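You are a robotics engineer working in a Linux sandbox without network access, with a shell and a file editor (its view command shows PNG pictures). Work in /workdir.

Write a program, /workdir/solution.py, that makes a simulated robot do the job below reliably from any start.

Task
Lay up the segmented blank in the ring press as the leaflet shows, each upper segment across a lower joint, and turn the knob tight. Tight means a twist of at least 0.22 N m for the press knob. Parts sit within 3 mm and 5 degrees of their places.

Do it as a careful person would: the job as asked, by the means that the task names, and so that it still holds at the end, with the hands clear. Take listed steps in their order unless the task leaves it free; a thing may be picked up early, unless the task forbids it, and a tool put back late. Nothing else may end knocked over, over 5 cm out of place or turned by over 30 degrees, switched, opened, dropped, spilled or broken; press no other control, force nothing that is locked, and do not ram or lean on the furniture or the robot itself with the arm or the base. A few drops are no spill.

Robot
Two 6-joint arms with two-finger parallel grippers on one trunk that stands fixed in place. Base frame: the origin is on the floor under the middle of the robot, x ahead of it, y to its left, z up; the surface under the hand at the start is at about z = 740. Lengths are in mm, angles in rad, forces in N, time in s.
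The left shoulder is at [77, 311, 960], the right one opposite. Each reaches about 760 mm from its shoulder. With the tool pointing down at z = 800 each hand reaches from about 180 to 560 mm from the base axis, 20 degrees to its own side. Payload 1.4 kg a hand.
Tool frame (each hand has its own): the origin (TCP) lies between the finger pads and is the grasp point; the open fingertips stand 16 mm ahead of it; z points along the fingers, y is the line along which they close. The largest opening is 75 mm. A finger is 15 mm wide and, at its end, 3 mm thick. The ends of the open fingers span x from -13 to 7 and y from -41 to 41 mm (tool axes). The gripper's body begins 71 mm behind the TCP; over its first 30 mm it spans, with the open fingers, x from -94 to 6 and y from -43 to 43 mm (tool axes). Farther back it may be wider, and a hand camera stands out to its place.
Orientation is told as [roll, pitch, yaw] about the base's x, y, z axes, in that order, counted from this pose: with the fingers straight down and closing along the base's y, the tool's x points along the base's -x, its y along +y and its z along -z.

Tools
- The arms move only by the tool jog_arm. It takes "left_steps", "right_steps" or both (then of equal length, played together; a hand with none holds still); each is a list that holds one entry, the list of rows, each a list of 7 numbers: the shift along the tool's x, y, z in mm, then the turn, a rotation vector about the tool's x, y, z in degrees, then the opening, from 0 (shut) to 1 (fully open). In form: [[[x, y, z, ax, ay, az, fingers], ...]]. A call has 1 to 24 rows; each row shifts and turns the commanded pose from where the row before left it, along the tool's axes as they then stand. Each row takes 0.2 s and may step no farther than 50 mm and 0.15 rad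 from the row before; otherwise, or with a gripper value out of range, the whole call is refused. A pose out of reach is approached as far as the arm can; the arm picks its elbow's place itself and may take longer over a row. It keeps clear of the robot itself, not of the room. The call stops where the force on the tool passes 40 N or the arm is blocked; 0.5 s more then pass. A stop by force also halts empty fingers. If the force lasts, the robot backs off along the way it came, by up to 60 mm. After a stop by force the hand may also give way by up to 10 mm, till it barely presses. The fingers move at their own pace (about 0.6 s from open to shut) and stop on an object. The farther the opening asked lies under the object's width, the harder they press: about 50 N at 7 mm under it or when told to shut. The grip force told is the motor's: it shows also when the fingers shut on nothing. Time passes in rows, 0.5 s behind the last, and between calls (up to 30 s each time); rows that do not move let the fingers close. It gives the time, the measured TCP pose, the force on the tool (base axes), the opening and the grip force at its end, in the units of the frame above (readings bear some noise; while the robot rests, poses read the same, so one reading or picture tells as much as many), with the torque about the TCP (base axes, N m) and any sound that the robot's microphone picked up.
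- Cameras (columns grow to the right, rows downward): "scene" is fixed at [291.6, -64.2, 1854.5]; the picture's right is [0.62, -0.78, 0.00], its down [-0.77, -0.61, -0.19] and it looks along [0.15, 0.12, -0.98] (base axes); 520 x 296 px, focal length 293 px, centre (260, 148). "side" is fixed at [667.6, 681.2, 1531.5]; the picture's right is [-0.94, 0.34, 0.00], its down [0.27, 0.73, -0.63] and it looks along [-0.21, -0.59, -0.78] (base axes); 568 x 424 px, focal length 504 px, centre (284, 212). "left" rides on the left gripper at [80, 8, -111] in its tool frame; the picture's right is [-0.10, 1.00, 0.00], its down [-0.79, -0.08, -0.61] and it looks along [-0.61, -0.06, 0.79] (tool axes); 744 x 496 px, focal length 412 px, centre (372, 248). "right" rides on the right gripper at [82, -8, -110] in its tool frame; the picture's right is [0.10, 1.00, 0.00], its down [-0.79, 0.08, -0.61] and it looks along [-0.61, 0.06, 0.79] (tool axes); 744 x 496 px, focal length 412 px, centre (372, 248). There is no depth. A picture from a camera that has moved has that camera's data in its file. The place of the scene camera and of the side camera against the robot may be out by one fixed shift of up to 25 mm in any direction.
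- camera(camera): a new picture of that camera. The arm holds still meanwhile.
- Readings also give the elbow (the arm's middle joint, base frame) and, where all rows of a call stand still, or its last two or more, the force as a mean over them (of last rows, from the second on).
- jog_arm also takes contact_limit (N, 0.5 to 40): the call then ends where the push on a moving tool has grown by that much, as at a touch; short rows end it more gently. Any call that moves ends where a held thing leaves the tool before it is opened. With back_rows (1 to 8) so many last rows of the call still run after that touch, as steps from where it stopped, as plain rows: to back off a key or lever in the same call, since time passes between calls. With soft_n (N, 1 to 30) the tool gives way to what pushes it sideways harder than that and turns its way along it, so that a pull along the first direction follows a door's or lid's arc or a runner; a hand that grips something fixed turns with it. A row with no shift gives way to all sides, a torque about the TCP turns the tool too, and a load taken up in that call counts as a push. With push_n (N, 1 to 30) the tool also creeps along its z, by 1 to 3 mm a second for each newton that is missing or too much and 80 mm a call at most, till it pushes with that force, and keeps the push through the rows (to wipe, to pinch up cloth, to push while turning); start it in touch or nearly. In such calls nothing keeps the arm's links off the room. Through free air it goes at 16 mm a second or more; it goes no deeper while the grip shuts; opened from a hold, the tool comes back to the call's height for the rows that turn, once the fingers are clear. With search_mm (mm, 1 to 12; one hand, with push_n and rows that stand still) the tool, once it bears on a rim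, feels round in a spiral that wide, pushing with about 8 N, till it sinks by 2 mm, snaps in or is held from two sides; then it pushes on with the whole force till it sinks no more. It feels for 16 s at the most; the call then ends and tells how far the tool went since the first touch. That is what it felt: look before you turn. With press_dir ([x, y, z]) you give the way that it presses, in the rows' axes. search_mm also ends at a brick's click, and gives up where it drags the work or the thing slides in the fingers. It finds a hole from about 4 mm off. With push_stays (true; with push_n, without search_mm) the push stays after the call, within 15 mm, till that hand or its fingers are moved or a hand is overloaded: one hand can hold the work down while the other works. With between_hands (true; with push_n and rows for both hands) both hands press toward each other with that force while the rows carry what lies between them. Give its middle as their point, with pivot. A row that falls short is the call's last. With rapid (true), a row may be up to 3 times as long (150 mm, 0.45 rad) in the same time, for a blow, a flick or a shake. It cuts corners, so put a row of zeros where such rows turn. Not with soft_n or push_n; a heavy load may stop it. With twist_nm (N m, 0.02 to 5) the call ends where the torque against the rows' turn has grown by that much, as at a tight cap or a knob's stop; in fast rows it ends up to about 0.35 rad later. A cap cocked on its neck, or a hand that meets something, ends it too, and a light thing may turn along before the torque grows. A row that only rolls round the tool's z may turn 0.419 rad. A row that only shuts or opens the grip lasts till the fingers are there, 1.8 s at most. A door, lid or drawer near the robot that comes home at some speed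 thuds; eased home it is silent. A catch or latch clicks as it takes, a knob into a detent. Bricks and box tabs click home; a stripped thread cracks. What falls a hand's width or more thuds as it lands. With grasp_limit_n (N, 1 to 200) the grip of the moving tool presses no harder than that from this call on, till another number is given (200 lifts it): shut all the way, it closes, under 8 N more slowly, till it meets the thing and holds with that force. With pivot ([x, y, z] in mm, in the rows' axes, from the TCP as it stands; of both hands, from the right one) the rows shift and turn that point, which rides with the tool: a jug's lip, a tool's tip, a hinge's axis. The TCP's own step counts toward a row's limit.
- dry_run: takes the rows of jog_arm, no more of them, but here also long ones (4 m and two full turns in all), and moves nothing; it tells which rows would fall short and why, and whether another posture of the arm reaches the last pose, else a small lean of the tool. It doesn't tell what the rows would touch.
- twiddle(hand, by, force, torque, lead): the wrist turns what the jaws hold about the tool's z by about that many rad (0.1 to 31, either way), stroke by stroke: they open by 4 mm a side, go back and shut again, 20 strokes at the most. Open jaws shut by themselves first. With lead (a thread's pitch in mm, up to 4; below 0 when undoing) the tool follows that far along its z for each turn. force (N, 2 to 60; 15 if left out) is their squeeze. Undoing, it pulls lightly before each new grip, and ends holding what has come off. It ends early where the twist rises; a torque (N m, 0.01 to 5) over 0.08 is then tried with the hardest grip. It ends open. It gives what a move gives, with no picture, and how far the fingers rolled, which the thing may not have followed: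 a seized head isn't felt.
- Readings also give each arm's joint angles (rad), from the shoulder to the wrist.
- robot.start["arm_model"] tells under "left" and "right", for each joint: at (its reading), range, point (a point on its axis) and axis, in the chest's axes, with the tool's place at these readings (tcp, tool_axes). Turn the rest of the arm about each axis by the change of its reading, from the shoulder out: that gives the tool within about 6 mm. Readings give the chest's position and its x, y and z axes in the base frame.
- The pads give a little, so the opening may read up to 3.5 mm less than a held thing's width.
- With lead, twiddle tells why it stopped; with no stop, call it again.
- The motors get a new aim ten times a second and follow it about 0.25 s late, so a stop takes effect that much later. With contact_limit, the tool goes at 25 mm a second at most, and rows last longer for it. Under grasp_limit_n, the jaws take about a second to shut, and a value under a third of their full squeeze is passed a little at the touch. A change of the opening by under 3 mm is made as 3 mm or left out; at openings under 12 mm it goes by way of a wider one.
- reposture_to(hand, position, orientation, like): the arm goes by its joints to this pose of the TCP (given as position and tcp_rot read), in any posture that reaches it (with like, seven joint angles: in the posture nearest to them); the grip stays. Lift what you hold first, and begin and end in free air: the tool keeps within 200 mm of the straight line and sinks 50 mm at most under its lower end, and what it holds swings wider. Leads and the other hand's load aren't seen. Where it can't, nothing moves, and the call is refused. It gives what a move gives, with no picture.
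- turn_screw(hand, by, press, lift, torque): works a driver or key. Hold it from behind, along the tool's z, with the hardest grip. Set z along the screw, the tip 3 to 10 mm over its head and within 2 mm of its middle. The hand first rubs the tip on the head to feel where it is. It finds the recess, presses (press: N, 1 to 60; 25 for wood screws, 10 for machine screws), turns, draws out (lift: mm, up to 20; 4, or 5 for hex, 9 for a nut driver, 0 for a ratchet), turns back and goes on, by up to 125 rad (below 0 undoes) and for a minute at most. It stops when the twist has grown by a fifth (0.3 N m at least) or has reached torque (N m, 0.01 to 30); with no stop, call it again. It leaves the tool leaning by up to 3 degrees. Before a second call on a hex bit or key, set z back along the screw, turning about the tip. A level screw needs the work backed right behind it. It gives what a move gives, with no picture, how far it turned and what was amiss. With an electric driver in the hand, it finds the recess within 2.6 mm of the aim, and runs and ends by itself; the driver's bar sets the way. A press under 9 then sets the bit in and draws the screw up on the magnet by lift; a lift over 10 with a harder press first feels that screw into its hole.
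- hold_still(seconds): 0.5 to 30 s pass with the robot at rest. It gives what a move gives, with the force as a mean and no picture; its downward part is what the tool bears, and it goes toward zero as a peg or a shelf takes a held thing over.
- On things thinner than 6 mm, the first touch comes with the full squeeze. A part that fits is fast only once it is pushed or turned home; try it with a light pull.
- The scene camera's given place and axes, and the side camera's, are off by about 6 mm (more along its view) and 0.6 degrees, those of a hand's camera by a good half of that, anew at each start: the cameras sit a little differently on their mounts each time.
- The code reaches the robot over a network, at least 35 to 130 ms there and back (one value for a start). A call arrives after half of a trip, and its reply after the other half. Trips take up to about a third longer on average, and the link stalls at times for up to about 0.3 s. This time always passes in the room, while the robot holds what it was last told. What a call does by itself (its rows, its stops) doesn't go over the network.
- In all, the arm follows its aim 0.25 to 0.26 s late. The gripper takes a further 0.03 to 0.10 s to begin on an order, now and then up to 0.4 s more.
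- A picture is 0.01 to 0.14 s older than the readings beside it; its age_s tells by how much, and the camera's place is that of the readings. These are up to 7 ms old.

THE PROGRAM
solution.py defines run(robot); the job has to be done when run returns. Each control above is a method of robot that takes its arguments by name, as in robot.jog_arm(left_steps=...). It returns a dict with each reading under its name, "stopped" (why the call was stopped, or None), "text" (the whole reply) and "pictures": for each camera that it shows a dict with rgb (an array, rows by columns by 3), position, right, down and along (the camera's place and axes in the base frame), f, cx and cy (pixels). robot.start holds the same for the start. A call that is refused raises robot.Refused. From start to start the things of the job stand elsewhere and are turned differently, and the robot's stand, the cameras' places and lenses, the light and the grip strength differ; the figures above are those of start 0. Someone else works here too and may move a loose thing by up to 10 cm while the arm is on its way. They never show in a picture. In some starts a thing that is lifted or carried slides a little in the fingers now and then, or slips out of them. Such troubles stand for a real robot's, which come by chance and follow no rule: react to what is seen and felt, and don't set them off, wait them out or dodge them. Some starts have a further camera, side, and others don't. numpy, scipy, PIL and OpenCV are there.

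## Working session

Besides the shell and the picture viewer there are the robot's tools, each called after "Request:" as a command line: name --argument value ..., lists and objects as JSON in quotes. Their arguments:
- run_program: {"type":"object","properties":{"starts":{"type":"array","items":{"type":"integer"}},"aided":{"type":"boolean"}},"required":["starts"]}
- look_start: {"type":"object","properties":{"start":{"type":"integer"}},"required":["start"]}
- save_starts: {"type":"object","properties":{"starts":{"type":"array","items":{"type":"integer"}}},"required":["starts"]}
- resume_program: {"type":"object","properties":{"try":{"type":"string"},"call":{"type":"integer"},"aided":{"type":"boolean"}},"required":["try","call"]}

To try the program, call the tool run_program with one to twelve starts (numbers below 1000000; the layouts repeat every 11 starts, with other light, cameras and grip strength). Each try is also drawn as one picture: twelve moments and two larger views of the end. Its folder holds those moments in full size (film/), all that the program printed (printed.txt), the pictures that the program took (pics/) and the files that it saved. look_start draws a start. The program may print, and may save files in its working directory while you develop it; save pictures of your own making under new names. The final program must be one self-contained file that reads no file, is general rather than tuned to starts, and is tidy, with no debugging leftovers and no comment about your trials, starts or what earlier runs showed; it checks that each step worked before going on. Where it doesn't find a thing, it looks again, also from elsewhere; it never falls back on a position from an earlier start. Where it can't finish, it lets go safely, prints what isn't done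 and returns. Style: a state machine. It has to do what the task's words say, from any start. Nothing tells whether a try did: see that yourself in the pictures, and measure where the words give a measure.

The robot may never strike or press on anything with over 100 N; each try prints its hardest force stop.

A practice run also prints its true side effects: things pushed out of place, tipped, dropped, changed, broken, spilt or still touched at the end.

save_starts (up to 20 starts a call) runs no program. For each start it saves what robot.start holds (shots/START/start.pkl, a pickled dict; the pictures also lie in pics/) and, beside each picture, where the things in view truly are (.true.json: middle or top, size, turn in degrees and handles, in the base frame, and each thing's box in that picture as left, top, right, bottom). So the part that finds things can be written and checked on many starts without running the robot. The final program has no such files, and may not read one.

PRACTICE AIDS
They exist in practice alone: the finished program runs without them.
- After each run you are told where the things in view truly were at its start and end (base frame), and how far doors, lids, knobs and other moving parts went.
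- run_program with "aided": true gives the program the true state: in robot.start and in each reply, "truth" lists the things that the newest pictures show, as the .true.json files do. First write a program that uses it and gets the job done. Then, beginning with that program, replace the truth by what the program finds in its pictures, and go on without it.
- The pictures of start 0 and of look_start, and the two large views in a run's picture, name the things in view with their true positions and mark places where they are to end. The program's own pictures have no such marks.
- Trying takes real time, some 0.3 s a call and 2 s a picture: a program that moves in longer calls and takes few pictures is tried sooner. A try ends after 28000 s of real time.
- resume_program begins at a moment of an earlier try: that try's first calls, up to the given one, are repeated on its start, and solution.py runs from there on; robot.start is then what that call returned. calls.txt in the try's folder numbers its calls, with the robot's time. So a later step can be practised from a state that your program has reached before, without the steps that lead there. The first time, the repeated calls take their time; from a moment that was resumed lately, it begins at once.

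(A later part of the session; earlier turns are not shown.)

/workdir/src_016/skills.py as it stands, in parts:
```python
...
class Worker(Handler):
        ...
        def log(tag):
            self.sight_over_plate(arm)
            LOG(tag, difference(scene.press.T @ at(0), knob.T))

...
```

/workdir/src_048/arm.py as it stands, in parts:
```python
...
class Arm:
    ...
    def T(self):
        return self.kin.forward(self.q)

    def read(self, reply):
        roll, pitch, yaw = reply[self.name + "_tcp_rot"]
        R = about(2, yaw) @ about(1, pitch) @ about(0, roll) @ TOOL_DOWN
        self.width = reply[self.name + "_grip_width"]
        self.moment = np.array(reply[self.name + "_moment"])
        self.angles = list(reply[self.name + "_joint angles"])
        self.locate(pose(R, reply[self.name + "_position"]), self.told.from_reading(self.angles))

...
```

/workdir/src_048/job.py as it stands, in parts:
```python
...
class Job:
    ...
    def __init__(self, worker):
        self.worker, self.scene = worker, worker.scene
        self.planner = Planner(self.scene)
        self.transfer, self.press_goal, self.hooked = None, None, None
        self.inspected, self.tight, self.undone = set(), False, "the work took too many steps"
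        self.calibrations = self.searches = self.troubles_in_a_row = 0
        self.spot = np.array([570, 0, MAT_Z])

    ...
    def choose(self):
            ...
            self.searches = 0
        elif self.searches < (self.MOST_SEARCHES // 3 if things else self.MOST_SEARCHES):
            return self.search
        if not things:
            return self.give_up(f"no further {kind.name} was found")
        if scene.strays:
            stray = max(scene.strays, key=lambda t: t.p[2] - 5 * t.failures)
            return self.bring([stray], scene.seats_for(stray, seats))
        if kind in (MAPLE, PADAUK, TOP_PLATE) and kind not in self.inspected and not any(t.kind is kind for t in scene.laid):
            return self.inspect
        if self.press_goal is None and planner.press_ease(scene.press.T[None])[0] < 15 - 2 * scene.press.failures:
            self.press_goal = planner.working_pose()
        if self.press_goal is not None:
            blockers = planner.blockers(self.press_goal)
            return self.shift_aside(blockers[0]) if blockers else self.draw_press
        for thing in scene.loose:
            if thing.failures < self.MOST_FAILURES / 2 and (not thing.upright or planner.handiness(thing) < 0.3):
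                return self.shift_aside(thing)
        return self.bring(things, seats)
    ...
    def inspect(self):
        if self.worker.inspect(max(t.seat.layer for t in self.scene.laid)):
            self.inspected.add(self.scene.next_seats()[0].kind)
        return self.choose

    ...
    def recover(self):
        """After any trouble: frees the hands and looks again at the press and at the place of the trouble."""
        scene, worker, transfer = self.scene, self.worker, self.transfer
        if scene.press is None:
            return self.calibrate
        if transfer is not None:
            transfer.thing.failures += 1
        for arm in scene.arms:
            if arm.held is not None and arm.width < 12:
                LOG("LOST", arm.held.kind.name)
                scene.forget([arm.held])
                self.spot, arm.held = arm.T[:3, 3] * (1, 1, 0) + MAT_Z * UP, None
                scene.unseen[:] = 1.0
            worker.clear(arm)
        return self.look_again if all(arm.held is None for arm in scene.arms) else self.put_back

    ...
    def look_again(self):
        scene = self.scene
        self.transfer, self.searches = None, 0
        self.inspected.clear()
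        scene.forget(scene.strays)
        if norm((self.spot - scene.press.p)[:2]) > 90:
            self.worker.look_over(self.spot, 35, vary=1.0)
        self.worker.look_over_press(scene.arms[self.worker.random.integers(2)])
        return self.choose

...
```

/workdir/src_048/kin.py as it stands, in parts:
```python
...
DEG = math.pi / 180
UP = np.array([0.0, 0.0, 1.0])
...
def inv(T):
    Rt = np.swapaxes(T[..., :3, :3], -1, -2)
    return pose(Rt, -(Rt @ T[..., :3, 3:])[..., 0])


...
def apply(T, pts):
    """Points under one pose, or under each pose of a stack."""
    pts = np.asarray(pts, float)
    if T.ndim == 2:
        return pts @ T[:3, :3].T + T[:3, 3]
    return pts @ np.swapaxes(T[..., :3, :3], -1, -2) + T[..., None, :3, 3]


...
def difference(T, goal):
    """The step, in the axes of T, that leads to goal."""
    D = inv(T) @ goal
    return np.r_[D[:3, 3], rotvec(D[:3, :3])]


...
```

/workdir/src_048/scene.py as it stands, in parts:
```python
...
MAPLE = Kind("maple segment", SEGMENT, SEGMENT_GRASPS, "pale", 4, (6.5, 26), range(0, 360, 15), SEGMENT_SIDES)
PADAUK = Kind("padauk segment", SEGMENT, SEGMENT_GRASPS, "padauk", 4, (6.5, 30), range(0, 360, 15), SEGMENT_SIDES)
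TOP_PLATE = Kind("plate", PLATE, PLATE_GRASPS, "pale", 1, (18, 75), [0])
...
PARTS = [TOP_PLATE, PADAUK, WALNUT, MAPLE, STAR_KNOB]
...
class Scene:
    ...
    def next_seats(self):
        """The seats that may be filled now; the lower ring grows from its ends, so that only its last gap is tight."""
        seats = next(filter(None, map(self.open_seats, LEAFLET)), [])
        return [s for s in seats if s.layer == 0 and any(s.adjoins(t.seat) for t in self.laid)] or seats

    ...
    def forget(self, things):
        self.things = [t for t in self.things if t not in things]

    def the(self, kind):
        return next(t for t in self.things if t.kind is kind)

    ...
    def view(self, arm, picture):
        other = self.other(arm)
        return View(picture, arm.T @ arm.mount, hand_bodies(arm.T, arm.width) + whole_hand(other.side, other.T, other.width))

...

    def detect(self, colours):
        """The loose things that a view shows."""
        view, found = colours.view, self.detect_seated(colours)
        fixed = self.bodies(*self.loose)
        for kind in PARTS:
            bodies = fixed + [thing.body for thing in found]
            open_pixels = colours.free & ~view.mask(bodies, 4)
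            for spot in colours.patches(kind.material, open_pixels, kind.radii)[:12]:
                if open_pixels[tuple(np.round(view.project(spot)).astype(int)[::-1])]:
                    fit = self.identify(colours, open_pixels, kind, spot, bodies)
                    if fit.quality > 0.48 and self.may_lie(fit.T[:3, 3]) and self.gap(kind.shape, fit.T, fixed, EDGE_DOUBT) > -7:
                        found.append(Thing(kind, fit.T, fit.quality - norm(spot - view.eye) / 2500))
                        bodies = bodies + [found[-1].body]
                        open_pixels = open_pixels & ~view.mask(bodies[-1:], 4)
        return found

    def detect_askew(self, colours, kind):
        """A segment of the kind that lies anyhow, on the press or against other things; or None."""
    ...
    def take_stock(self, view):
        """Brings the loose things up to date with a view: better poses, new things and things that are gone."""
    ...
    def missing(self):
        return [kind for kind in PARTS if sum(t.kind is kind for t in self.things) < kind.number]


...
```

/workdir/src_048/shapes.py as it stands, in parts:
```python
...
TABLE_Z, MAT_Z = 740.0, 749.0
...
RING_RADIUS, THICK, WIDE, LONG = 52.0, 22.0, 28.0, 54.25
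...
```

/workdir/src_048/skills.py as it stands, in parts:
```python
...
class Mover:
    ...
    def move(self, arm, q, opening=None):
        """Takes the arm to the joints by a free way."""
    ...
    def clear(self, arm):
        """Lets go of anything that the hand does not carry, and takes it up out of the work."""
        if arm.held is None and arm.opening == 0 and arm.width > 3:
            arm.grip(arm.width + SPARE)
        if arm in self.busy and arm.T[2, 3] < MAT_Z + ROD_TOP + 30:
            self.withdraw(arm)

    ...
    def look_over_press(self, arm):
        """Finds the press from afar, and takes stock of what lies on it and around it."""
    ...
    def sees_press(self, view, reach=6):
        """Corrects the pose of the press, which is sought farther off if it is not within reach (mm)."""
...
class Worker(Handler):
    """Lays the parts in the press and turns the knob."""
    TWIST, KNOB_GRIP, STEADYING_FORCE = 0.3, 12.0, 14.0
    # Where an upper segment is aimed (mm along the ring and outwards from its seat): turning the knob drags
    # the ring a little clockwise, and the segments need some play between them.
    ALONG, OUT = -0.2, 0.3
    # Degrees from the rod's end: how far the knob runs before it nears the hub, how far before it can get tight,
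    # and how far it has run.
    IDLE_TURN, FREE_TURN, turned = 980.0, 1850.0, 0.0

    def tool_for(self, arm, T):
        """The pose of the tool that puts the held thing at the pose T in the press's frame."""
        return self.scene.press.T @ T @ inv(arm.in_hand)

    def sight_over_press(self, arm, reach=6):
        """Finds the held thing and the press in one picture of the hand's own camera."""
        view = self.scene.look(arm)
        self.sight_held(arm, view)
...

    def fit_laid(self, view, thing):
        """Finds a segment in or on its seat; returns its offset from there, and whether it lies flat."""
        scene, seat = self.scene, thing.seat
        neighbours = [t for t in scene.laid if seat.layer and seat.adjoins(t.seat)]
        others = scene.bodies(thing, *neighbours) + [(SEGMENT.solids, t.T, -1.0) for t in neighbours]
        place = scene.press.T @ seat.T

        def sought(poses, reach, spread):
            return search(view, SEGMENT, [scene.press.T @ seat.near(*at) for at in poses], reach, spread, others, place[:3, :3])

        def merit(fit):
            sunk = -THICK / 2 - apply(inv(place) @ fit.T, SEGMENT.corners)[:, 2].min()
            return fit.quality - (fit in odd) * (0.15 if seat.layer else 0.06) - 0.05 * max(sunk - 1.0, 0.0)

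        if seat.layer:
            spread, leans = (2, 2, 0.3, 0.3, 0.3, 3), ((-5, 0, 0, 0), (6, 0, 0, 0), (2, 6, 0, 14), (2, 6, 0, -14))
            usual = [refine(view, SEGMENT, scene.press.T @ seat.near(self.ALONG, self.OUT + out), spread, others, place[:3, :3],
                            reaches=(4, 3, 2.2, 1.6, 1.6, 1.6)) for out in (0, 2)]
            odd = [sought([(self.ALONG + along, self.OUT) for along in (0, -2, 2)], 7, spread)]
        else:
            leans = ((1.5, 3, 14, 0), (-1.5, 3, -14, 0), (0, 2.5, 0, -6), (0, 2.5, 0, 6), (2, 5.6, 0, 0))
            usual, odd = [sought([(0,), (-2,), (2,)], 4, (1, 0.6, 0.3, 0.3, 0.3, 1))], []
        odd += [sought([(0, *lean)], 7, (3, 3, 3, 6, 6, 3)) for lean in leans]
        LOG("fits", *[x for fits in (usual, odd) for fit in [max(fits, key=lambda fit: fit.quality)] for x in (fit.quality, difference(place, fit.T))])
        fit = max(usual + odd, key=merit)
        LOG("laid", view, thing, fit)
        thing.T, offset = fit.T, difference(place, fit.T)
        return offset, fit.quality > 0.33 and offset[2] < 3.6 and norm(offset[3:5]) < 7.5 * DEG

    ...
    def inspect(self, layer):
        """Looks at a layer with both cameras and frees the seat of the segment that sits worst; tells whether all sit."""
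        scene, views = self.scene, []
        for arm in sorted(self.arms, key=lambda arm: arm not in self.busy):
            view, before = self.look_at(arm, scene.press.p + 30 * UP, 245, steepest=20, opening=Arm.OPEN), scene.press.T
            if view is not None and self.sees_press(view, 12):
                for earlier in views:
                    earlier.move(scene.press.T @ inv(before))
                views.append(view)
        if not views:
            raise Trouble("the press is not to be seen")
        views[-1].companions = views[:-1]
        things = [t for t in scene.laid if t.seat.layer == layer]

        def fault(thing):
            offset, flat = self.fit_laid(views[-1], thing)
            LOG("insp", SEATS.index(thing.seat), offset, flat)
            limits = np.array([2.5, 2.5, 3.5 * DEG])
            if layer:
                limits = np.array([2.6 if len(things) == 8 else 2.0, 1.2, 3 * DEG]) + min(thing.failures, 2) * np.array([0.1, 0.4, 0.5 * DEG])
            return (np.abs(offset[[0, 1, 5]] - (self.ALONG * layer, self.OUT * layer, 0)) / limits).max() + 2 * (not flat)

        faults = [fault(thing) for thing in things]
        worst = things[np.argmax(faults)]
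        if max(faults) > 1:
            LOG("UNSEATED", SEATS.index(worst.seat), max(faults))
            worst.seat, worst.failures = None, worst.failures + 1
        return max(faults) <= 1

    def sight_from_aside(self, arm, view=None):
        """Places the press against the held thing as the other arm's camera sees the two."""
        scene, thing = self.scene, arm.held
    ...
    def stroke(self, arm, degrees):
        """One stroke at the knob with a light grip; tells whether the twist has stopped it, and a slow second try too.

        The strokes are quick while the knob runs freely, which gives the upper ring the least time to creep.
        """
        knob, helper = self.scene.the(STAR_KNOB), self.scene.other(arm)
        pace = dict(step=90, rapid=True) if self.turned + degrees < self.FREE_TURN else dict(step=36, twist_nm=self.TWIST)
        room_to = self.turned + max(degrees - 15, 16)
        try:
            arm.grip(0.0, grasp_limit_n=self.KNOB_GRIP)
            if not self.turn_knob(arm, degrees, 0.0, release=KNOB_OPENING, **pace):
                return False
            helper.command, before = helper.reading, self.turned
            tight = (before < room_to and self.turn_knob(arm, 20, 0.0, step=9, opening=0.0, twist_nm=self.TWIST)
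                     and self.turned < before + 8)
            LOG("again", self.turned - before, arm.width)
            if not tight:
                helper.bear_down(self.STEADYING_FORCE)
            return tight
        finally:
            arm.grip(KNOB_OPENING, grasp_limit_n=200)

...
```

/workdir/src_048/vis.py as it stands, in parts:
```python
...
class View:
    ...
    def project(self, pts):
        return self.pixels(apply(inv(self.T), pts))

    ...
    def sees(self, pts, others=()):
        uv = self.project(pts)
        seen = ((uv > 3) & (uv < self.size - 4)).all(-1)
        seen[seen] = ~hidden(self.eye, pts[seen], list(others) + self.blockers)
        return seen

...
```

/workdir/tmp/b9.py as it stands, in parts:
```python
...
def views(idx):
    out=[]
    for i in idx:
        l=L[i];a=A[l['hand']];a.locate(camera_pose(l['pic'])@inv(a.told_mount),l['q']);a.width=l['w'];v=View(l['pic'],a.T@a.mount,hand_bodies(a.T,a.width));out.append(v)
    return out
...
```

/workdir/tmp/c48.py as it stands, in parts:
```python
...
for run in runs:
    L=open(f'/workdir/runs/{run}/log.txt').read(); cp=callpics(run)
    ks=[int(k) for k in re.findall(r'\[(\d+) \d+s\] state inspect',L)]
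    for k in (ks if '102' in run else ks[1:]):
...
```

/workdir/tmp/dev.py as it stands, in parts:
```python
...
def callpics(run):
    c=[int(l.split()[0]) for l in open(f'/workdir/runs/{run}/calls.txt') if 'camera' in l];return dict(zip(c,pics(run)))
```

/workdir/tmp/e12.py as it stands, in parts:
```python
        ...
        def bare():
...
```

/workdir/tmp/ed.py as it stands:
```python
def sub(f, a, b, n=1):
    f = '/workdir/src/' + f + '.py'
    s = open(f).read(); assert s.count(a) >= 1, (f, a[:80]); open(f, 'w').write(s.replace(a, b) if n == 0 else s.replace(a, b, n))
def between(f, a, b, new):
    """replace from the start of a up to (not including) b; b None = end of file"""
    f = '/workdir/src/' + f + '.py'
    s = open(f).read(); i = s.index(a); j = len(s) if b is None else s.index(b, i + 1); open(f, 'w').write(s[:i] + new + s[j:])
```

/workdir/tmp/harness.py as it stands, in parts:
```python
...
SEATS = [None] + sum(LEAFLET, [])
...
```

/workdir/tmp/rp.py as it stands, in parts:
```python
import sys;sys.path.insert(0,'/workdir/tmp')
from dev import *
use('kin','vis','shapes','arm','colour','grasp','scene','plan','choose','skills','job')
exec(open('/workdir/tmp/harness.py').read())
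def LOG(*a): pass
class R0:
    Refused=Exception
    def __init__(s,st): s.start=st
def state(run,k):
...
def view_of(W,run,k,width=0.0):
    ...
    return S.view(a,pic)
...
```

View /workdir/tmp/m.png

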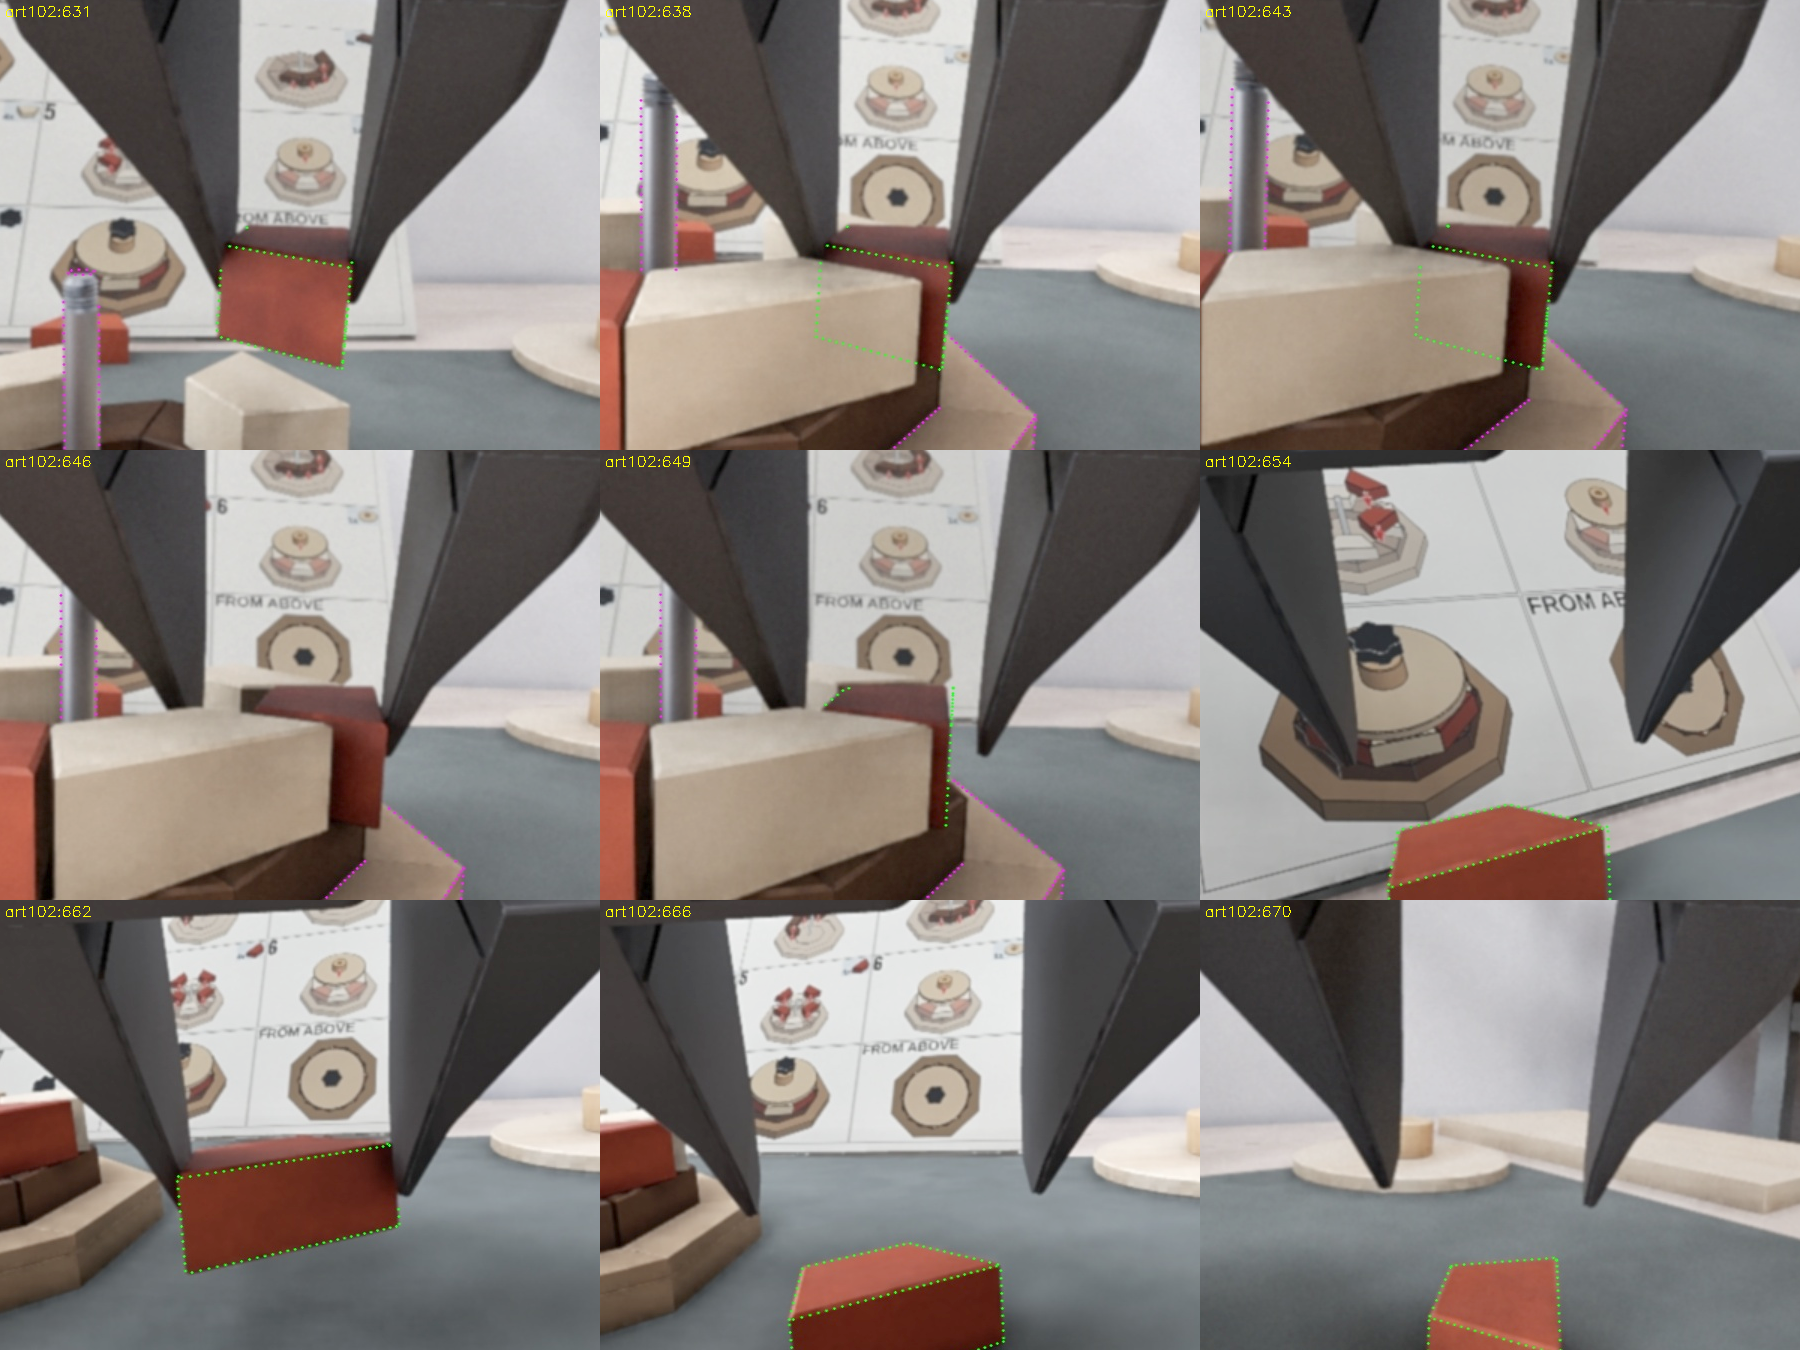

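```bash
cd /workdir/tmp; cat > e49.py <<'EOF'
from ed import *
sub('scene', '''    def detect(self, colours):
''', '''    def bare(self, all_colours, seat):
        """Whether the views show other colours than those of its segment where the top of that should be."""
        top, hits = apply(self.press.T @ seat.T, np.mgrid[-14:15:7, -7:8:7, THICK / 2:THICK:THICK].reshape(3, -1).T), []
        for colours in all_colours:
            u, v = np.round(colours.view.project(top[colours.view.sees(top, [self.press.body])])).astype(int).T
            hits += colours.masks[seat.kind.material][v, u].tolist()
        return len(hits) > 8 and np.mean(hits) < 0.5

    def detect(self, colours):
''')
sub('skills', '''    def fit_laid(self, view, thing):
        """Finds a segment in or on its seat; returns its offset from there, and whether it lies flat."""
''', '''    def fit_laid(self, view, thing, least=0.33):
        """Finds a segment in or on its seat; returns its offset from there, and whether it lies flat with a good fit."""
''')
sub('skills', 'return offset, fit.quality > 0.33 and', 'return offset, fit.quality > least and')
sub('skills', '''        """Looks at a layer with both cameras and frees the seat of the segment that sits worst; tells whether all sit."""
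''', '''        """Looks at a layer with both cameras and tells whether all of it sits; if not, frees the seats that need work."""
''')
sub('skills', '''        views[-1].companions = views[:-1]
        things = [t for t in scene.laid if t.seat.layer == layer]

        def fault(thing):
            offset, flat = self.fit_laid(views[-1], thing)
''', '''        things, colours = [t for t in scene.laid if t.seat.layer == layer], [scene.colours(view) for view in views]
        gone = [t for t in things if scene.bare(colours, t.seat)]
        if gone:
            LOG("GONE", *[SEATS.index(t.seat) for t in gone])
            scene.lose(gone)
            self.look_over_press(arm)
            return False
        views[-1].companions = views[:-1]

        def fault(thing):
            offset, flat = self.fit_laid(views[-1], thing, 0.48 - 0.05 * min(thing.failures, 3))
''')
sub('skills', '2.6 if len(things) == 8 else 2.0', '2.6 if len(things) > 4 else 2.0')
sub('skills', 'and self.turned < before + 8)', 'and self.turned < before + 4.5)')
sub('scene', '''    def the(self, kind):
''', '''    def lose(self, things):
        """Forgets things that may have gone anywhere."""
        self.forget(things)
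        self.unseen[:] = 1.0

    def the(self, kind):
''')
sub('job', '''                scene.forget([arm.held])
                self.spot, arm.held = arm.T[:3, 3] * (1, 1, 0) + MAT_Z * UP, None
                scene.unseen[:] = 1.0
''', '''                scene.lose([arm.held])
                self.spot, arm.held = arm.T[:3, 3] * (1, 1, 0) + MAT_Z * UP, None
''')
sub('job', '''        self.inspected, self.tight, self.undone = set(), False, "the work took too many steps"
''', '''        self.inspected, self.disturbed = set(), False
        self.tight, self.undone = False, "the work took too many steps"
''')
sub('job', '''        if kind in (MAPLE, PADAUK, TOP_PLATE) and kind not in self.inspected and not any(t.kind is kind for t in scene.laid):
            return self.inspect
''', '''        begun = any(t.kind is kind for t in scene.laid)
        if kind in (MAPLE, PADAUK, TOP_PLATE) and kind not in self.inspected and (self.disturbed or not begun):
            return self.inspect
''')
sub('job', '''        if self.worker.inspect(max(t.seat.layer for t in self.scene.laid)):
            self.inspected.add(self.scene.next_seats()[0].kind)
''', '''        """Checks the segments before another sort goes on them, and after any trouble."""
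        self.transfer, self.spot = None, self.scene.press.p
        if self.worker.inspect(max(t.seat.layer for t in self.scene.laid)):
            self.inspected.add(self.scene.next_seats()[0].kind)
            self.disturbed = False
''')
sub('job', '''        self.transfer, self.searches = None, 0
        self.inspected.clear()
''', '''        self.transfer, self.searches, self.disturbed = None, 0, True
        self.inspected.clear()
''')
EOF
python3 e49.py
cat > c49.py <<'EOF'
from rp import *
import re
if sys.argv[1]=='w':
  for run in sys.argv[2:]:
    L=open(f'/workdir/runs/{run}/log.txt').read(); cp=callpics(run)
    k=int(re.findall(r'\[(\d+) \d+s\] state inspect',L)[0])
    W=state(run,k);S=W.scene;cols=[]
    for c in [c for c in sorted(cp) if c>k][:2]:
        v=view_of(W,run,c,75.0);b=S.press.T
        if not W.sees_press(v,12): continue
        for e in cols: e.view.move(S.press.T@inv(b))
        cols.append(S.colours(v))
    out=[]
    for t in S.laid:
        top,hits=apply(S.press.T@t.seat.T,np.mgrid[-14:15:7,-7:8:7,THICK/2:THICK:THICK].reshape(3,-1).T),[]
        for c in cols:
            u,v=np.round(c.view.project(top[c.view.sees(top,[S.press.body])])).astype(int).T;hits+=c.masks['walnut'][v,u].tolist()
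        out.append('%d/%d%s'%(sum(hits),len(hits),'!'*bool(S.bare(cols,t.seat))))
    print(run,*out,flush=True)
else:
  run='048_start102'
  for k,c in ((698,698),(724,724),(749,749),(776,776),(803,803),(849,852),(849,855)):
    W=state(run,k);S=W.scene;v=view_of(W,run,c,75.0);ok=W.sees_press(v,12);m=[t for t in S.laid if SEATS.index(t.seat)==12][0];seat=m.seat
    col=S.colours(v);bare=S.bare([col],seat);off,flat=W.fit_laid(v,m,0.48)
    S.maybe_askew|=set(PARTS);S.lose([m]);S.take_stock(v);how='stock'
    if MAPLE in S.missing():
        t=S.detect_askew(col,MAPLE);how='askew'
    else: t=[t for t in S.loose if t.kind is MAPLE][0]
    print(c,ok,'bare',bare,'fit',np.r_[off[:3],off[3:]/DEG],flat,how,t and (np.r_[difference(S.press.T@seat.T,t.T)[:3],difference(S.press.T@seat.T,t.T)[3:]/DEG],t.p,round(t.trust,2)),flush=True)
EOF
(timeout 250 python3 c49.py w $(cd ../runs; ls -d 048_* 044_*) > /tmp/a.txt 2>&1 & timeout 250 python3 c49.py m > /tmp/b.txt 2>&1; wait); cat /tmp/a.txt /tmp/b.txt
```

```text
044_start53 30/30 27/27 30/30 19/19 26/26 30/30 30/30 30/30
044_start54 30/30 30/30 19/19 30/30 20/20 27/27 30/30 30/30
044_start55 30/30 30/30 20/20 23/23 30/30 29/29 28/28 30/30
044_start56 17/17 30/30 30/30 16/16 30/30 30/30 30/30 30/30
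044_start57 30/30 30/30 28/28 30/30 30/30 30/30 24/24 22/22
044_start58 30/30 30/30 30/30 29/29 30/30 20/20 30/30 27/27
044_start59 30/30 26/26 30/30 30/30 29/29 29/29 28/28 21/21
044_start60 30/30 21/21 30/30 22/22 30/30 30/30 30/30 30/30
044_start61 30/30 30/30 30/30 30/30 30/30 18/18 30/30 22/22
044_start62 22/23 30/30 28/28 30/30 30/30 22/22 30/30 27/27
044_start63 30/30 17/17 30/30 22/22 30/30 30/30 30/30 30/30
044_start74 29/29 21/21 30/30 30/30 30/30 27/27 30/30 30/30
048_start100 20/20 30/30 30/30 30/30 21/21 30/30 29/29 30/30
048_start101 30/30 30/30 30/30 30/30 24/24 30/30 22/22 30/30
048_start102 30/30 26/26 30/30 30/30 30/30 24/24 29/29 30/30
048_start103 15/30 17/30 15/30 11/21 19/30 15/30 11/19 25/30
048_start104 30/30 25/25 30/30 30/30 21/21 30/30 30/30 30/30
048_start105 29/29 30/30 30/30 17/17 30/30 30/30 30/30 16/16
048_start106 18/20 30/30 20/30 25/30 16/16 26/30 30/30 22/30
048_start107 30/30 24/24 30/30 30/30 30/30 30/30 23/23 30/30
048_start108 30/30 19/19 27/27 30/30 21/21 30/30 30/30 30/30
048_start109 25/25 29/29 30/30 30/30 29/29 23/23 30/30 30/30
048_start110 30/30 20/20 30/30 30/30 22/23 30/30 30/30 30/30
048_start118 30/30 21/21 30/30 23/23 30/30 30/30 29/29 30/30
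698 True bare False fit [-1.6 -1.7 -0.   0.  -0.1  3.7] False askew (array([-17.1,  -5.7,   0.5,   0.6,  -0.1,  13.4]), array([528.1,  72.9, 794.5]), np.float64(0.75))
724 True bare False fit [-1.1  0.3  0.   0.  -0.   2.4] False stock (array([-10.4,  -0.1,   6.4,  -6.6,  10.6,  18. ]), array([523.7,  65.9, 799.1]), 0.63)
749 True bare False fit [-1.5  0.4  0.  -0.  -0.   1.1] False stock (array([ -50.8,   26.7,  -30.8,   19.4, -115.5, -115.7]), array([574.2,  63.9, 763.1]), np.float64(0.36))
776 True bare False fit [-1.3  0.3  0.  -0.  -0.   2.3] False askew (array([-39.4,  -9.5,   0.2,   0.5,   0. ,  19.9]), array([545.6,  92.6, 794.3]), np.float64(0.73))
803 True bare True fit [-1.2  0.2  0.   0.  -0.   2.2] False askew (array([  72.4,  -77.6,  -21.2,   -3.5,    0.3, -112.1]), array([415. ,  90.8, 773.2]), np.float64(0.46))
852 True bare True fit [-1.2  0.1  0.  -0.  -0.   2.1] True askew (array([ 86.9, -64.6,  -6.6,  35.3, -56.3, -99.8]), array([406.7,  68.9, 786.4]), np.float64(0.39))
855 True bare False fit [-1.6  0.2 -0.   0.  -0.   2.1] False stock (array([-95.2,  19.1, -30.6, -44.9, 101.8, -97.2]), array([607.6,  96.6, 762.9]), np.float64(0.56))
```

```bash
cd /workdir/tmp; cat > e50.py <<'EOF'
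from ed import *
sub('skills', '''    def fit_laid(self, view, thing, least=0.33):
        """Finds a segment in or on its seat; returns its offset from there, and whether it lies flat with a good fit."""
''', '''    def fit_laid(self, view, thing):
        """Finds a segment in or on its seat; returns its offset from there, and whether it lies flat."""
''')
sub('skills', 'return offset, fit.quality > least and', 'return offset, fit.quality > 0.33 and')
sub('skills', 'thing.T, offset = fit.T, difference(place, fit.T)', 'thing.T, thing.trust, offset = fit.T, fit.quality, difference(place, fit.T)')
sub('skills', '''        things, colours = [t for t in scene.laid if t.seat.layer == layer], [scene.colours(view) for view in views]
        gone = [t for t in things if scene.bare(colours, t.seat)]
        if gone:
            LOG("GONE", *[SEATS.index(t.seat) for t in gone])
            scene.lose(gone)
            self.look_over_press(arm)
            return False
        views[-1].companions = views[:-1]

        def fault(thing):
            offset, flat = self.fit_laid(views[-1], thing, 0.48 - 0.05 * min(thing.failures, 3))
''', '''        things, colours = [t for t in scene.laid if t.seat.layer == layer], [scene.colours(view) for view in views]
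        views[-1].companions = views[:-1]

        def fault(thing):
            offset, flat = self.fit_laid(views[-1], thing)
''')
sub('skills', '''        faults = [fault(thing) for thing in things]
''', '''        faults = [fault(thing) for thing in things]
        gone = [t for t in things if layer and (t.trust < 0.5 - 0.04 * self.losses or scene.bare(colours, t.seat))]
        if gone:
            LOG("GONE", *[SEATS.index(t.seat) for t in gone])
            self.losses += 1
            scene.lose(gone)
            self.look_over_press(arm)
            return False
''')
sub('skills', '''    # Degrees from the rod's end: how far the knob runs before it nears the hub, how far before it can get tight,
    # and how far it has run.
    IDLE_TURN, FREE_TURN, turned = 980.0, 1850.0, 0.0
''', '''    # How far (degrees from the rod's end) the knob runs before it nears the hub, and before it can get tight.
    IDLE_TURN, FREE_TURN = 980.0, 1850.0

    def __init__(self, robot):
        super().__init__(robot)
        self.turned, self.losses = 0.0, 0
''')
EOF
python3 e50.py; cd ..; sed -n '/    def inspect/,/    def sight_from_aside/p' src/skills.py; cat src/kin.py | head -60; cat src/shapes.py src/grasp.py src/plan.py
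```

```text
    def inspect(self, layer):
        """Looks at a layer with both cameras and tells whether all of it sits; if not, frees the seats that need work."""
        scene, views = self.scene, []
        for arm in sorted(self.arms, key=lambda arm: arm not in self.busy):
            view, before = self.look_at(arm, scene.press.p + 30 * UP, 245, steepest=20, opening=Arm.OPEN), scene.press.T
            if view is not None and self.sees_press(view, 12):
                for earlier in views:
                    earlier.move(scene.press.T @ inv(before))
                views.append(view)
        if not views:
            raise Trouble("the press is not to be seen")
        things, colours = [t for t in scene.laid if t.seat.layer == layer], [scene.colours(view) for view in views]
        views[-1].companions = views[:-1]

        def fault(thing):
            offset, flat = self.fit_laid(views[-1], thing)
            LOG("insp", SEATS.index(thing.seat), offset, flat)
            limits = np.array([2.5, 2.5, 3.5 * DEG])
            if layer:
                limits = np.array([2.6 if len(things) > 4 else 2.0, 1.2, 3 * DEG]) + min(thing.failures, 2) * np.array([0.1, 0.4, 0.5 * DEG])
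            return (np.abs(offset[[0, 1, 5]] - (self.ALONG * layer, self.OUT * layer, 0)) / limits).max() + 2 * (not flat)

        faults = [fault(thing) for thing in things]
        gone = [t for t in things if layer and (t.trust < 0.5 - 0.04 * self.losses or scene.bare(colours, t.seat))]
        if gone:
            LOG("GONE", *[SEATS.index(t.seat) for t in gone])
            self.losses += 1
            scene.lose(gone)
            self.look_over_press(arm)
            return False
        worst = things[np.argmax(faults)]
        if max(faults) > 1:
            LOG("UNSEATED", SEATS.index(worst.seat), max(faults))
            worst.seat, worst.failures = None, worst.failures + 1
        return max(faults) <= 1

    def sight_from_aside(self, arm, view=None):
import contextlib
import itertools
import math

import cv2
import numpy as np
from scipy.optimize import least_squares, linear_sum_assignment
from scipy.spatial import ConvexHull
from scipy.spatial.transform import Rotation

DEG = math.pi / 180
UP = np.array([0.0, 0.0, 1.0])
WORLD = np.eye(3)
TOOL_DOWN = np.diag([-1.0, 1.0, -1.0])


# --------------------------------------------------------------------------- geometry

def norm(v):
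    return np.linalg.norm(v, axis=-1)


def unit(v):
    v = np.asarray(v, float)
    return v / np.maximum(norm(v), 1e-12)[..., None]


def wrap(a, period=2 * math.pi):
    return (a + period / 2) % period - period / 2


def rot(v):
    return Rotation.from_rotvec(v).as_matrix()


def rotvec(R):
    return Rotation.from_matrix(R).as_rotvec()


def about(axis, angle):
    """Rotations about the x (0), y (1) or z (2) axis."""
    i, j = (axis + 1) % 3, (axis + 2) % 3
    R = np.zeros(np.shape(angle) + (3, 3))
    R[..., axis, axis] = 1.0
    R[..., i, i] = R[..., j, j] = np.cos(angle)
    R[..., j, i] = np.sin(angle)
    R[..., i, j] = -R[..., j, i]
    return R


def pose(R=WORLD, p=(0, 0, 0)):
    T = np.zeros(np.broadcast_shapes(np.shape(R)[:-2], np.shape(p)[:-1]) + (4, 4))
    T[..., :3, :3], T[..., :3, 3], T[..., 3, 3] = R, p, 1.0
    return T


def shift(p):
    return pose(WORLD, p)




# --------------------------------------------------------------------------- the things of the job

TABLE_Z, MAT_Z = 740.0, 749.0
MAT_HALF, EDGE_DOUBT = np.array([152.0, 398.0]), 8.0
FLOOR, BED, RIM, ROD_TOP = 11.0, 11.7, 17.0, 94.0
RING_RADIUS, THICK, WIDE, LONG = 52.0, 22.0, 28.0, 54.25
PLATE_RADIUS, PLATE_THICK, PLATE_TOP, PITCH = 66.0, 9.0, 31.0, 1.25
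MITRE = 22.5 * DEG


def octagon(apothem, z):
    return circle(apothem / math.cos(MITRE), 8, z, MITRE)


def press_shape():
    """Origin under the rod; x points at the middle of a side."""
    outer, trough, island = octagon(88.0, RIM), octagon(66.75, RIM), octagon(37.25, RIM)
    solids = [prism(outer, 0, FLOOR), prism(island, FLOOR - 1, RIM), prism(circle(4.0, 10, 0), FLOOR, ROD_TOP)]
    solids += [prism(np.r_[a, b], FLOOR - 1, RIM) for a, b in zip(loop(outer), loop(trough))]
    edges = [loop(outer), loop(trough), loop(island), loop(at_height(outer, 0)), loop(at_height(trough, FLOOR)),
             loop(at_height(island, FLOOR)), np.stack([outer, at_height(outer, 0)], 1), loop(circle(3.3, 8, ROD_TOP))]
    return Shape(solids, edges, [(0, 0, 4.0, RIM + 2, ROD_TOP - 7)])


def segment_shape(bevels, bevel=0.8):
    """Origin in the middle; x runs along the ring and y outwards. Only close views show both edges of the bevels."""
    def face(inset, z):
        y = np.array([1, 1, -1, -1]) * (WIDE / 2 - inset)
        half = LONG / 2 - inset / math.cos(MITRE) + (y - WIDE / 2) * math.tan(MITRE)
        return np.c_[half * [1, -1, -1, 1], y, np.full(4, z)]

    sides = [face(0, THICK / 2 - bevel), face(0, bevel - THICK / 2)]
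    flats = [face(bevel if bevels else 3.0, z) for z in (THICK / 2, -THICK / 2)]
    return Shape([Solid(np.concatenate(sides + flats))], [*map(loop, sides + flats * bevels), np.stack(sides, 1)])


def plate_shape(rim, radius=PLATE_RADIUS, thick=PLATE_THICK, hub=18.0, top=PLATE_TOP, bevel=1.0):
    """Origin in the middle of the underside. The rim hardly shows on a pale table."""
    disc = [circle(radius, 48, bevel), circle(radius, 48, thick - bevel), circle(radius - bevel, 48, thick)]
    boss = [circle(hub, 32, thick), circle(hub, 32, top - bevel), circle(hub - bevel, 32, top)]
    solids = [Solid(np.concatenate([at_height(disc[2], 0), *disc])[::2]), Solid(np.concatenate(boss)[::2])]
    return Shape(solids, [*map(loop, disc[:2] * rim + boss + [circle(5.3, 16, top)])],
                 [(0, 0, hub, thick + 1, top - 2)] + [(0, 0, radius, 1.5, thick - 1.5)] * rim)


def knob_shape(mean=19.1, wave=2.0, low=8.9, top=21.7, boss=8.3, bevel=0.4):
    """Origin under the brass boss; x points at a lobe."""
    def star(inset, z):
        rim = circle(1.0, 60, 0)
        return at_height(rim * (mean - inset + wave * np.cos(np.arange(60) * math.pi / 5))[:, None], z)

    body = star(0.5, 0)
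    bars = [prism(body[(np.r_[-3:4, 27:34] + 10 * k) % 60], low + 0.4, top - 0.4) for k in range(3)]
    lobes = [(x, y, 4.5, low + 1.5, top - 1.5) for x, y, _ in circle(mean + wave - 4.5, 6, 0)]
    return Shape(bars + [prism(circle(mean - wave - 0.5, 12, 0), low + 0.4, top - 0.4), prism(circle(boss, 16, 0), 0, low + 1)],
                 [loop(star(bevel, top - bevel)), loop(star(bevel, low + bevel)), loop(circle(boss, 16, 0))],
                 lobes + [(0, 0, boss, 0.5, low - 0.5)])


PRESS, KNOB = press_shape(), knob_shape()
PLATE, RIMLESS_PLATE = plate_shape(True), plate_shape(False)
SEGMENT, HELD_SEGMENT = segment_shape(False), segment_shape(True)
MAT = box(*(np.outer(MAT_HALF + EDGE_DOUBT / 2, (-1, 1))), (-30, -2))
FULL_PRESS = PRESS.solids + [prism(octagon(68.0, 0), FLOOR, BED + 2 * THICK)]


# --------------------------------------------------------------------------- the hand, in its tool frame

def finger(side, sections):
    """A piece of a shut finger through sections (z, x of its back, thickness)."""
    return Solid([(x, side * y, z) for z, back, thick in sections for x in (back, 6.5) for y in (0, thick)])


FINGERS = {side: [finger(side, ((16, -6.5, 3), (-11, -30, 7.3))),
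                  finger(side, ((-11, -30, 7.3), (-49, -66, 23), (-57, -88, 25), (-68, -88, 25)))] for side in (1, -1)}
PALM = [box((-94, 7), (-44, 44), (-105, -66)), box((-6, 7), (-40, 40), (-68, -56)),
        box((-80, -8), (-36, 36), (-215, -105))]
CAMERA = {side: [box((66, 101), (8 * side - 15, 8 * side + 15), (-136, -101)),
                 box((-8, 70), (8 * side - 5, 8 * side + 5), (-126, -114))] for side in (1, -1)}


def hand_bodies(T, width):
    """The parts of the hand that its camera sees."""
    return [(PALM[:2], T, 1.5)] + [(FINGERS[s], T @ shift((0, s * width / 2, 0)), 1.0) for s in (1, -1)]


def whole_hand(side, T, width):
    return hand_bodies(T, width) + [(PALM[2:] + CAMERA[side], T, 1.5)]


def finger_outline(width):
    """The edges of the open fingers that stand out against the room."""
    marks = np.array([(5.71, 0.27, 17.76), (-6.98, -0.47, 14.82), (-48.45, 1.98, -31.71),
                      (6.55, 2.66, 15.92), (6.59, 7.37, -10.69), (6.86, 22.89, -48.5)]) + [0, width / 2, 0]
    ends = marks[[(0, 1), (1, 2), (3, 4), (4, 5), (0, 3)], :]
    ends = ends + (ends[:, ::-1] - ends) * 0.08
    return Shape([], [ends, ends * [1, -1, 1]])


# --------------------------------------------------------------------------- ways to hold things

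SPARE, TIPPING_SPARE, KNOB_OPENING = 16.0, 8.0, 56.0
TILTS = (-30, -20, -10, 0, 10, 20, 27, 33, 39, 45)


class Grasps:
    """Tool poses in a thing's frame, each with the thing's width between the fingers and a merit.

    A hold is (centre, height of the fingertips, heading, width, merit); the tool may be tilted in each.
    """

    def __init__(self, holds):
        entries = [(self.tool_at(centre, tips, heading, tilt), width, merit - abs(tilt - 15) / 150)
                   for centre, tips, heading, width, merit in holds for tilt in TILTS]
        self.T, self.width, self.merit = (np.array(column) for column in zip(*entries))
        self.opening = self.width + SPARE

    @staticmethod
    def tool_at(centre, tips, heading, tilt):
        T = tool_pose((0, 0, 0), heading, tilt)
        pad, corners = apply(T, (0, 0, 9)), apply(T, [(-6.5, 0, 16), (6.5, 0, 16)])
        return shift((centre[0] - pad[0], centre[1] - pad[1], tips - corners[:, 2].min())) @ T


SEGMENT_GRASPS = Grasps([((0, 0), -3, heading, WIDE, 1.0) for heading in (0, 180)] +
                        [((-3.95 * end, 4.43), -3, heading * end, 50.0, 0.7) for end in (1, -1) for heading in (67.5, -112.5)])
EDGEWISE_GRASPS = Grasps([((0, 0), tips, heading, THICK, 0.8 + tips / 20) for tips in (1, 4) for heading in (0, 180)])
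PLATE_GRASPS = Grasps([((0, 0), 15, heading, 35.6, 1.0) for heading in range(0, 360, 15)])
KNOB_GRASPS = Grasps([((0, 0), 7.3, heading, 36.5, 1.0) for heading in range(0, 360, 60)] +
                     [((0, 0), 9.3, heading, 42.0, 0.5) for heading in range(30, 360, 60)])
ROD_GRASPS = Grasps([((0, 0), tips, heading, 8.0, 1 - tips / 200) for tips in (24, 42, 64) for heading in range(0, 360, 20)])


# --------------------------------------------------------------------------- free room and ways through it

# Furniture: the robot's own bench in the base frame; mat, leaflet stand, boards and cloth around the press's home.
BENCH = box((-150, 190), (-430, 430), (700, 895))
SURROUNDINGS = [box((-MAT_HALF[0], MAT_HALF[0]), (-MAT_HALF[1], MAT_HALF[1]), (-30, 0)),
                Solid([(x, y, z) for y in (-340, 340) for x, z in ((182, -9), (380, 270), (380, -9))]),
                box((-60, 300), (462, 700), (-30, 16)), box((-60, 300), (-700, -462), (-30, 16)),
                box((-290, -60), (-700, -490), (-30, 45))]


def hand_dots(side):
    """Points over the hand with the fingers shut, the room each needs, and the way each moves as they open."""
    parts = [(s, 13.0, 5.0, 0) for s in PALM] + [(s, 13.0, 3.0, 0) for s in CAMERA[side]]
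    for way, (tip, root) in FINGERS.items():
        parts += [(tip, 4.5, 0.0, way), (root, 8.0, 1.5, way)]
    dots = [s.surface(spacing) for s, spacing, _, _ in parts]
    room, ways = (np.concatenate([np.full(len(d), part[i]) for d, part in zip(dots, parts)]) for i in (2, 3))
    return np.concatenate(dots), room, np.outer(ways, (0, 0.5, 0))


HAND_DOTS = {side: hand_dots(side) for side in (1, -1)}
FAR, LIFT = 28.0, 32.0


class Room:
    """The obstacles as they stand, for asking how near a hand comes to them."""

    def __init__(self, scene, arm, left_out=(), added=()):
        self.arm = arm
        bodies = scene.bodies(arm.held, *left_out) + list(added) + [([BENCH], np.eye(4), 0)]
        bodies += [([s], scene.home, 0) for s in SURROUNDINGS]
        self.solids = [(s, inv(T)) for solids, T, _ in bodies for s in solids]
        corners = [apply(T, s.corners) for solids, T, _ in bodies for s in solids]
        self.low = np.array([c.min(0) for c in corners]) - FAR
        self.high = np.array([c.max(0) for c in corners]) + FAR

    def gaps(self, pts):
        """The distance of each point from the nearest obstacle, up to FAR."""
        flat = pts.reshape(-1, 3)
        out = np.minimum(flat[:, 2] - TABLE_Z, FAR)
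        x, y, z = flat.T.copy()
        for i in np.flatnonzero(((self.low < flat.max(0)) & (self.high > flat.min(0))).all(1)):
            (solid, back), low, high = self.solids[i], self.low[i], self.high[i]
            near = np.flatnonzero((z < high[2]) & (y > low[1]) & (y < high[1]) & (x > low[0]) & (x < high[0]))
            if len(near):
                out[near] = np.minimum(out[near], solid.distance(apply(back, flat[near])))
        return out.reshape(pts.shape[:-1])

    def clearance(self, T, width, load=None):
        """The room to spare around the hand, and the points it carries, at each pose of a stack."""
        dots, room, ways = HAND_DOTS[self.arm.side]
        dots = dots + ways * width
        if load is not None:
            dots, room = np.r_[dots, load], np.r_[room, np.zeros(len(load))]
        return np.concatenate([(self.gaps(apply(T[i:i + 100], dots)) - room).min(-1) for i in range(0, len(T), 100)])

    def reach(self, T):
        """How well the arm reaches the poses and the air above them: 0 for not at all, 1 for easily."""
        ease = np.minimum(*(self.arm.ease(self.arm.kin.inverse(lifted(T, height))) for height in (0, LIFT)))
        return np.clip((ease - 3) / 17, 0, 1)

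    def space(self, T, opening, enough=2.2):
        """How freely the open hand comes down to the pose: 0 for not at all, 1 for easily."""
        return np.clip(self.clearance(np.array([lifted(T, height) for height in (0, LIFT / 2, LIFT)]), opening).min() / enough, 0, 1)

    def rate(self, T, grasps):
        """For each grasp, how well it takes a thing at the pose."""
        tools = T @ grasps.T
        rating = self.reach(tools)
        for i in np.flatnonzero(rating):
            rating[i] = min(rating[i], self.space(tools[i], grasps.opening[i]))
        return rating

    def raised(self, q, height):
        """The joints for the same pose higher up, and drawn in where it would be out of reach."""
        kin = self.arm.kin
        inward = -np.array([math.cos(q[0]), math.sin(q[0]), 0.0])
        qs = kin.inverse(shift(height * UP + np.outer(np.arange(0, 90, 6), inward)) @ kin.forward(q))
        fit = self.arm.ease(qs) > min(self.arm.ease(q), 6.0) - 1.0
        return qs[fit.argmax()] if fit.any() else q - [0, height / 500, 0, 0, 0, 0]

    def way(self, goal, width, load=None):
        """Joint waypoints to the goal: the lowest way that keeps well clear of everything."""
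        kin, start = self.arm.kin, self.arm.q
        heights = kin.forward(np.array([start, goal]))[:, 2, 3]
        spare = self.clearance(kin.forward(np.array([start, goal])), width, load)
        best = (-math.inf,)
        for level in (0, *(heights.min() + np.array([15, 30, 50, 75, 105, 140, 190]))):
            lifts = np.maximum(level - heights, 0)
            knots = np.array([start, self.raised(start, lifts[0]), self.raised(goal, lifts[1]), goal])
            counts = (4, int(np.abs(knots[2] - knots[1]).max() / (1.5 * DEG)) + 2, 4)
            T = kin.forward(np.concatenate([np.linspace(a, b, k) for a, b, k in zip(knots, knots[1:], counts)]))
            away, clearance = norm(T[:, None, :3, 3] - T[[0, -1], :3, 3]), self.clearance(T, width, load)
            needed = np.minimum((spare - 1.5 + 0.1 * away).min(1), 12.0)
            wanted = np.minimum((spare - 1.5 + 0.5 * away).min(1), 20.0)
            safety, comfort = (clearance - needed).min(), (clearance - wanted)[4:-4].min()
            best = max(best, (2 * min(safety, 0) + min(comfort, 0), safety, knots[1:]), key=lambda entry: entry[0])
            if best[0] >= 0:
                break
        if best[1] < -6:
            raise Trouble(f"no free way for the {self.arm.name} arm")
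        return best[2]

    def way_out(self, width):
        """Joint waypoints straight up to where the fingers may open or shut."""
        for height in range(int(LIFT), 130, 10):
            qs = np.array([self.raised(self.arm.q, h) for h in (height / 3, height)])
            if self.clearance(self.arm.kin.forward(qs[1:]), 0.0)[0] > 9 and self.clearance(self.arm.kin.forward(qs[1:]), width)[0] > 5:
                break
        return qs

    def viewpoint(self, spot, distance, turn, steepest, spin, opening):
        """Joints with which the camera looks down on the spot from that far, or None; turn is off the arm's line."""
        arm = self.arm
        heading = math.degrees(math.atan2(*(spot - arm.kin.base)[1::-1])) + turn
        R = np.array([tool_pose((0, 0, 0), heading, slant - 27, spin) for slant in range(steepest, 76, 5)])
        aim = arm.mount[:3, 3] + distance * (arm.mount[:3, :3] @ unit((0, -0.12 if opening else -0.19, 1)))
        T = shift(spot) @ R @ shift(-aim)
        qs = arm.kin.inverse(T)
        fit = (arm.ease(qs) > 9) & (self.clearance(T, max(arm.width, opening)) > 14)
        return qs[fit.argmax()] if fit.any() else None
```

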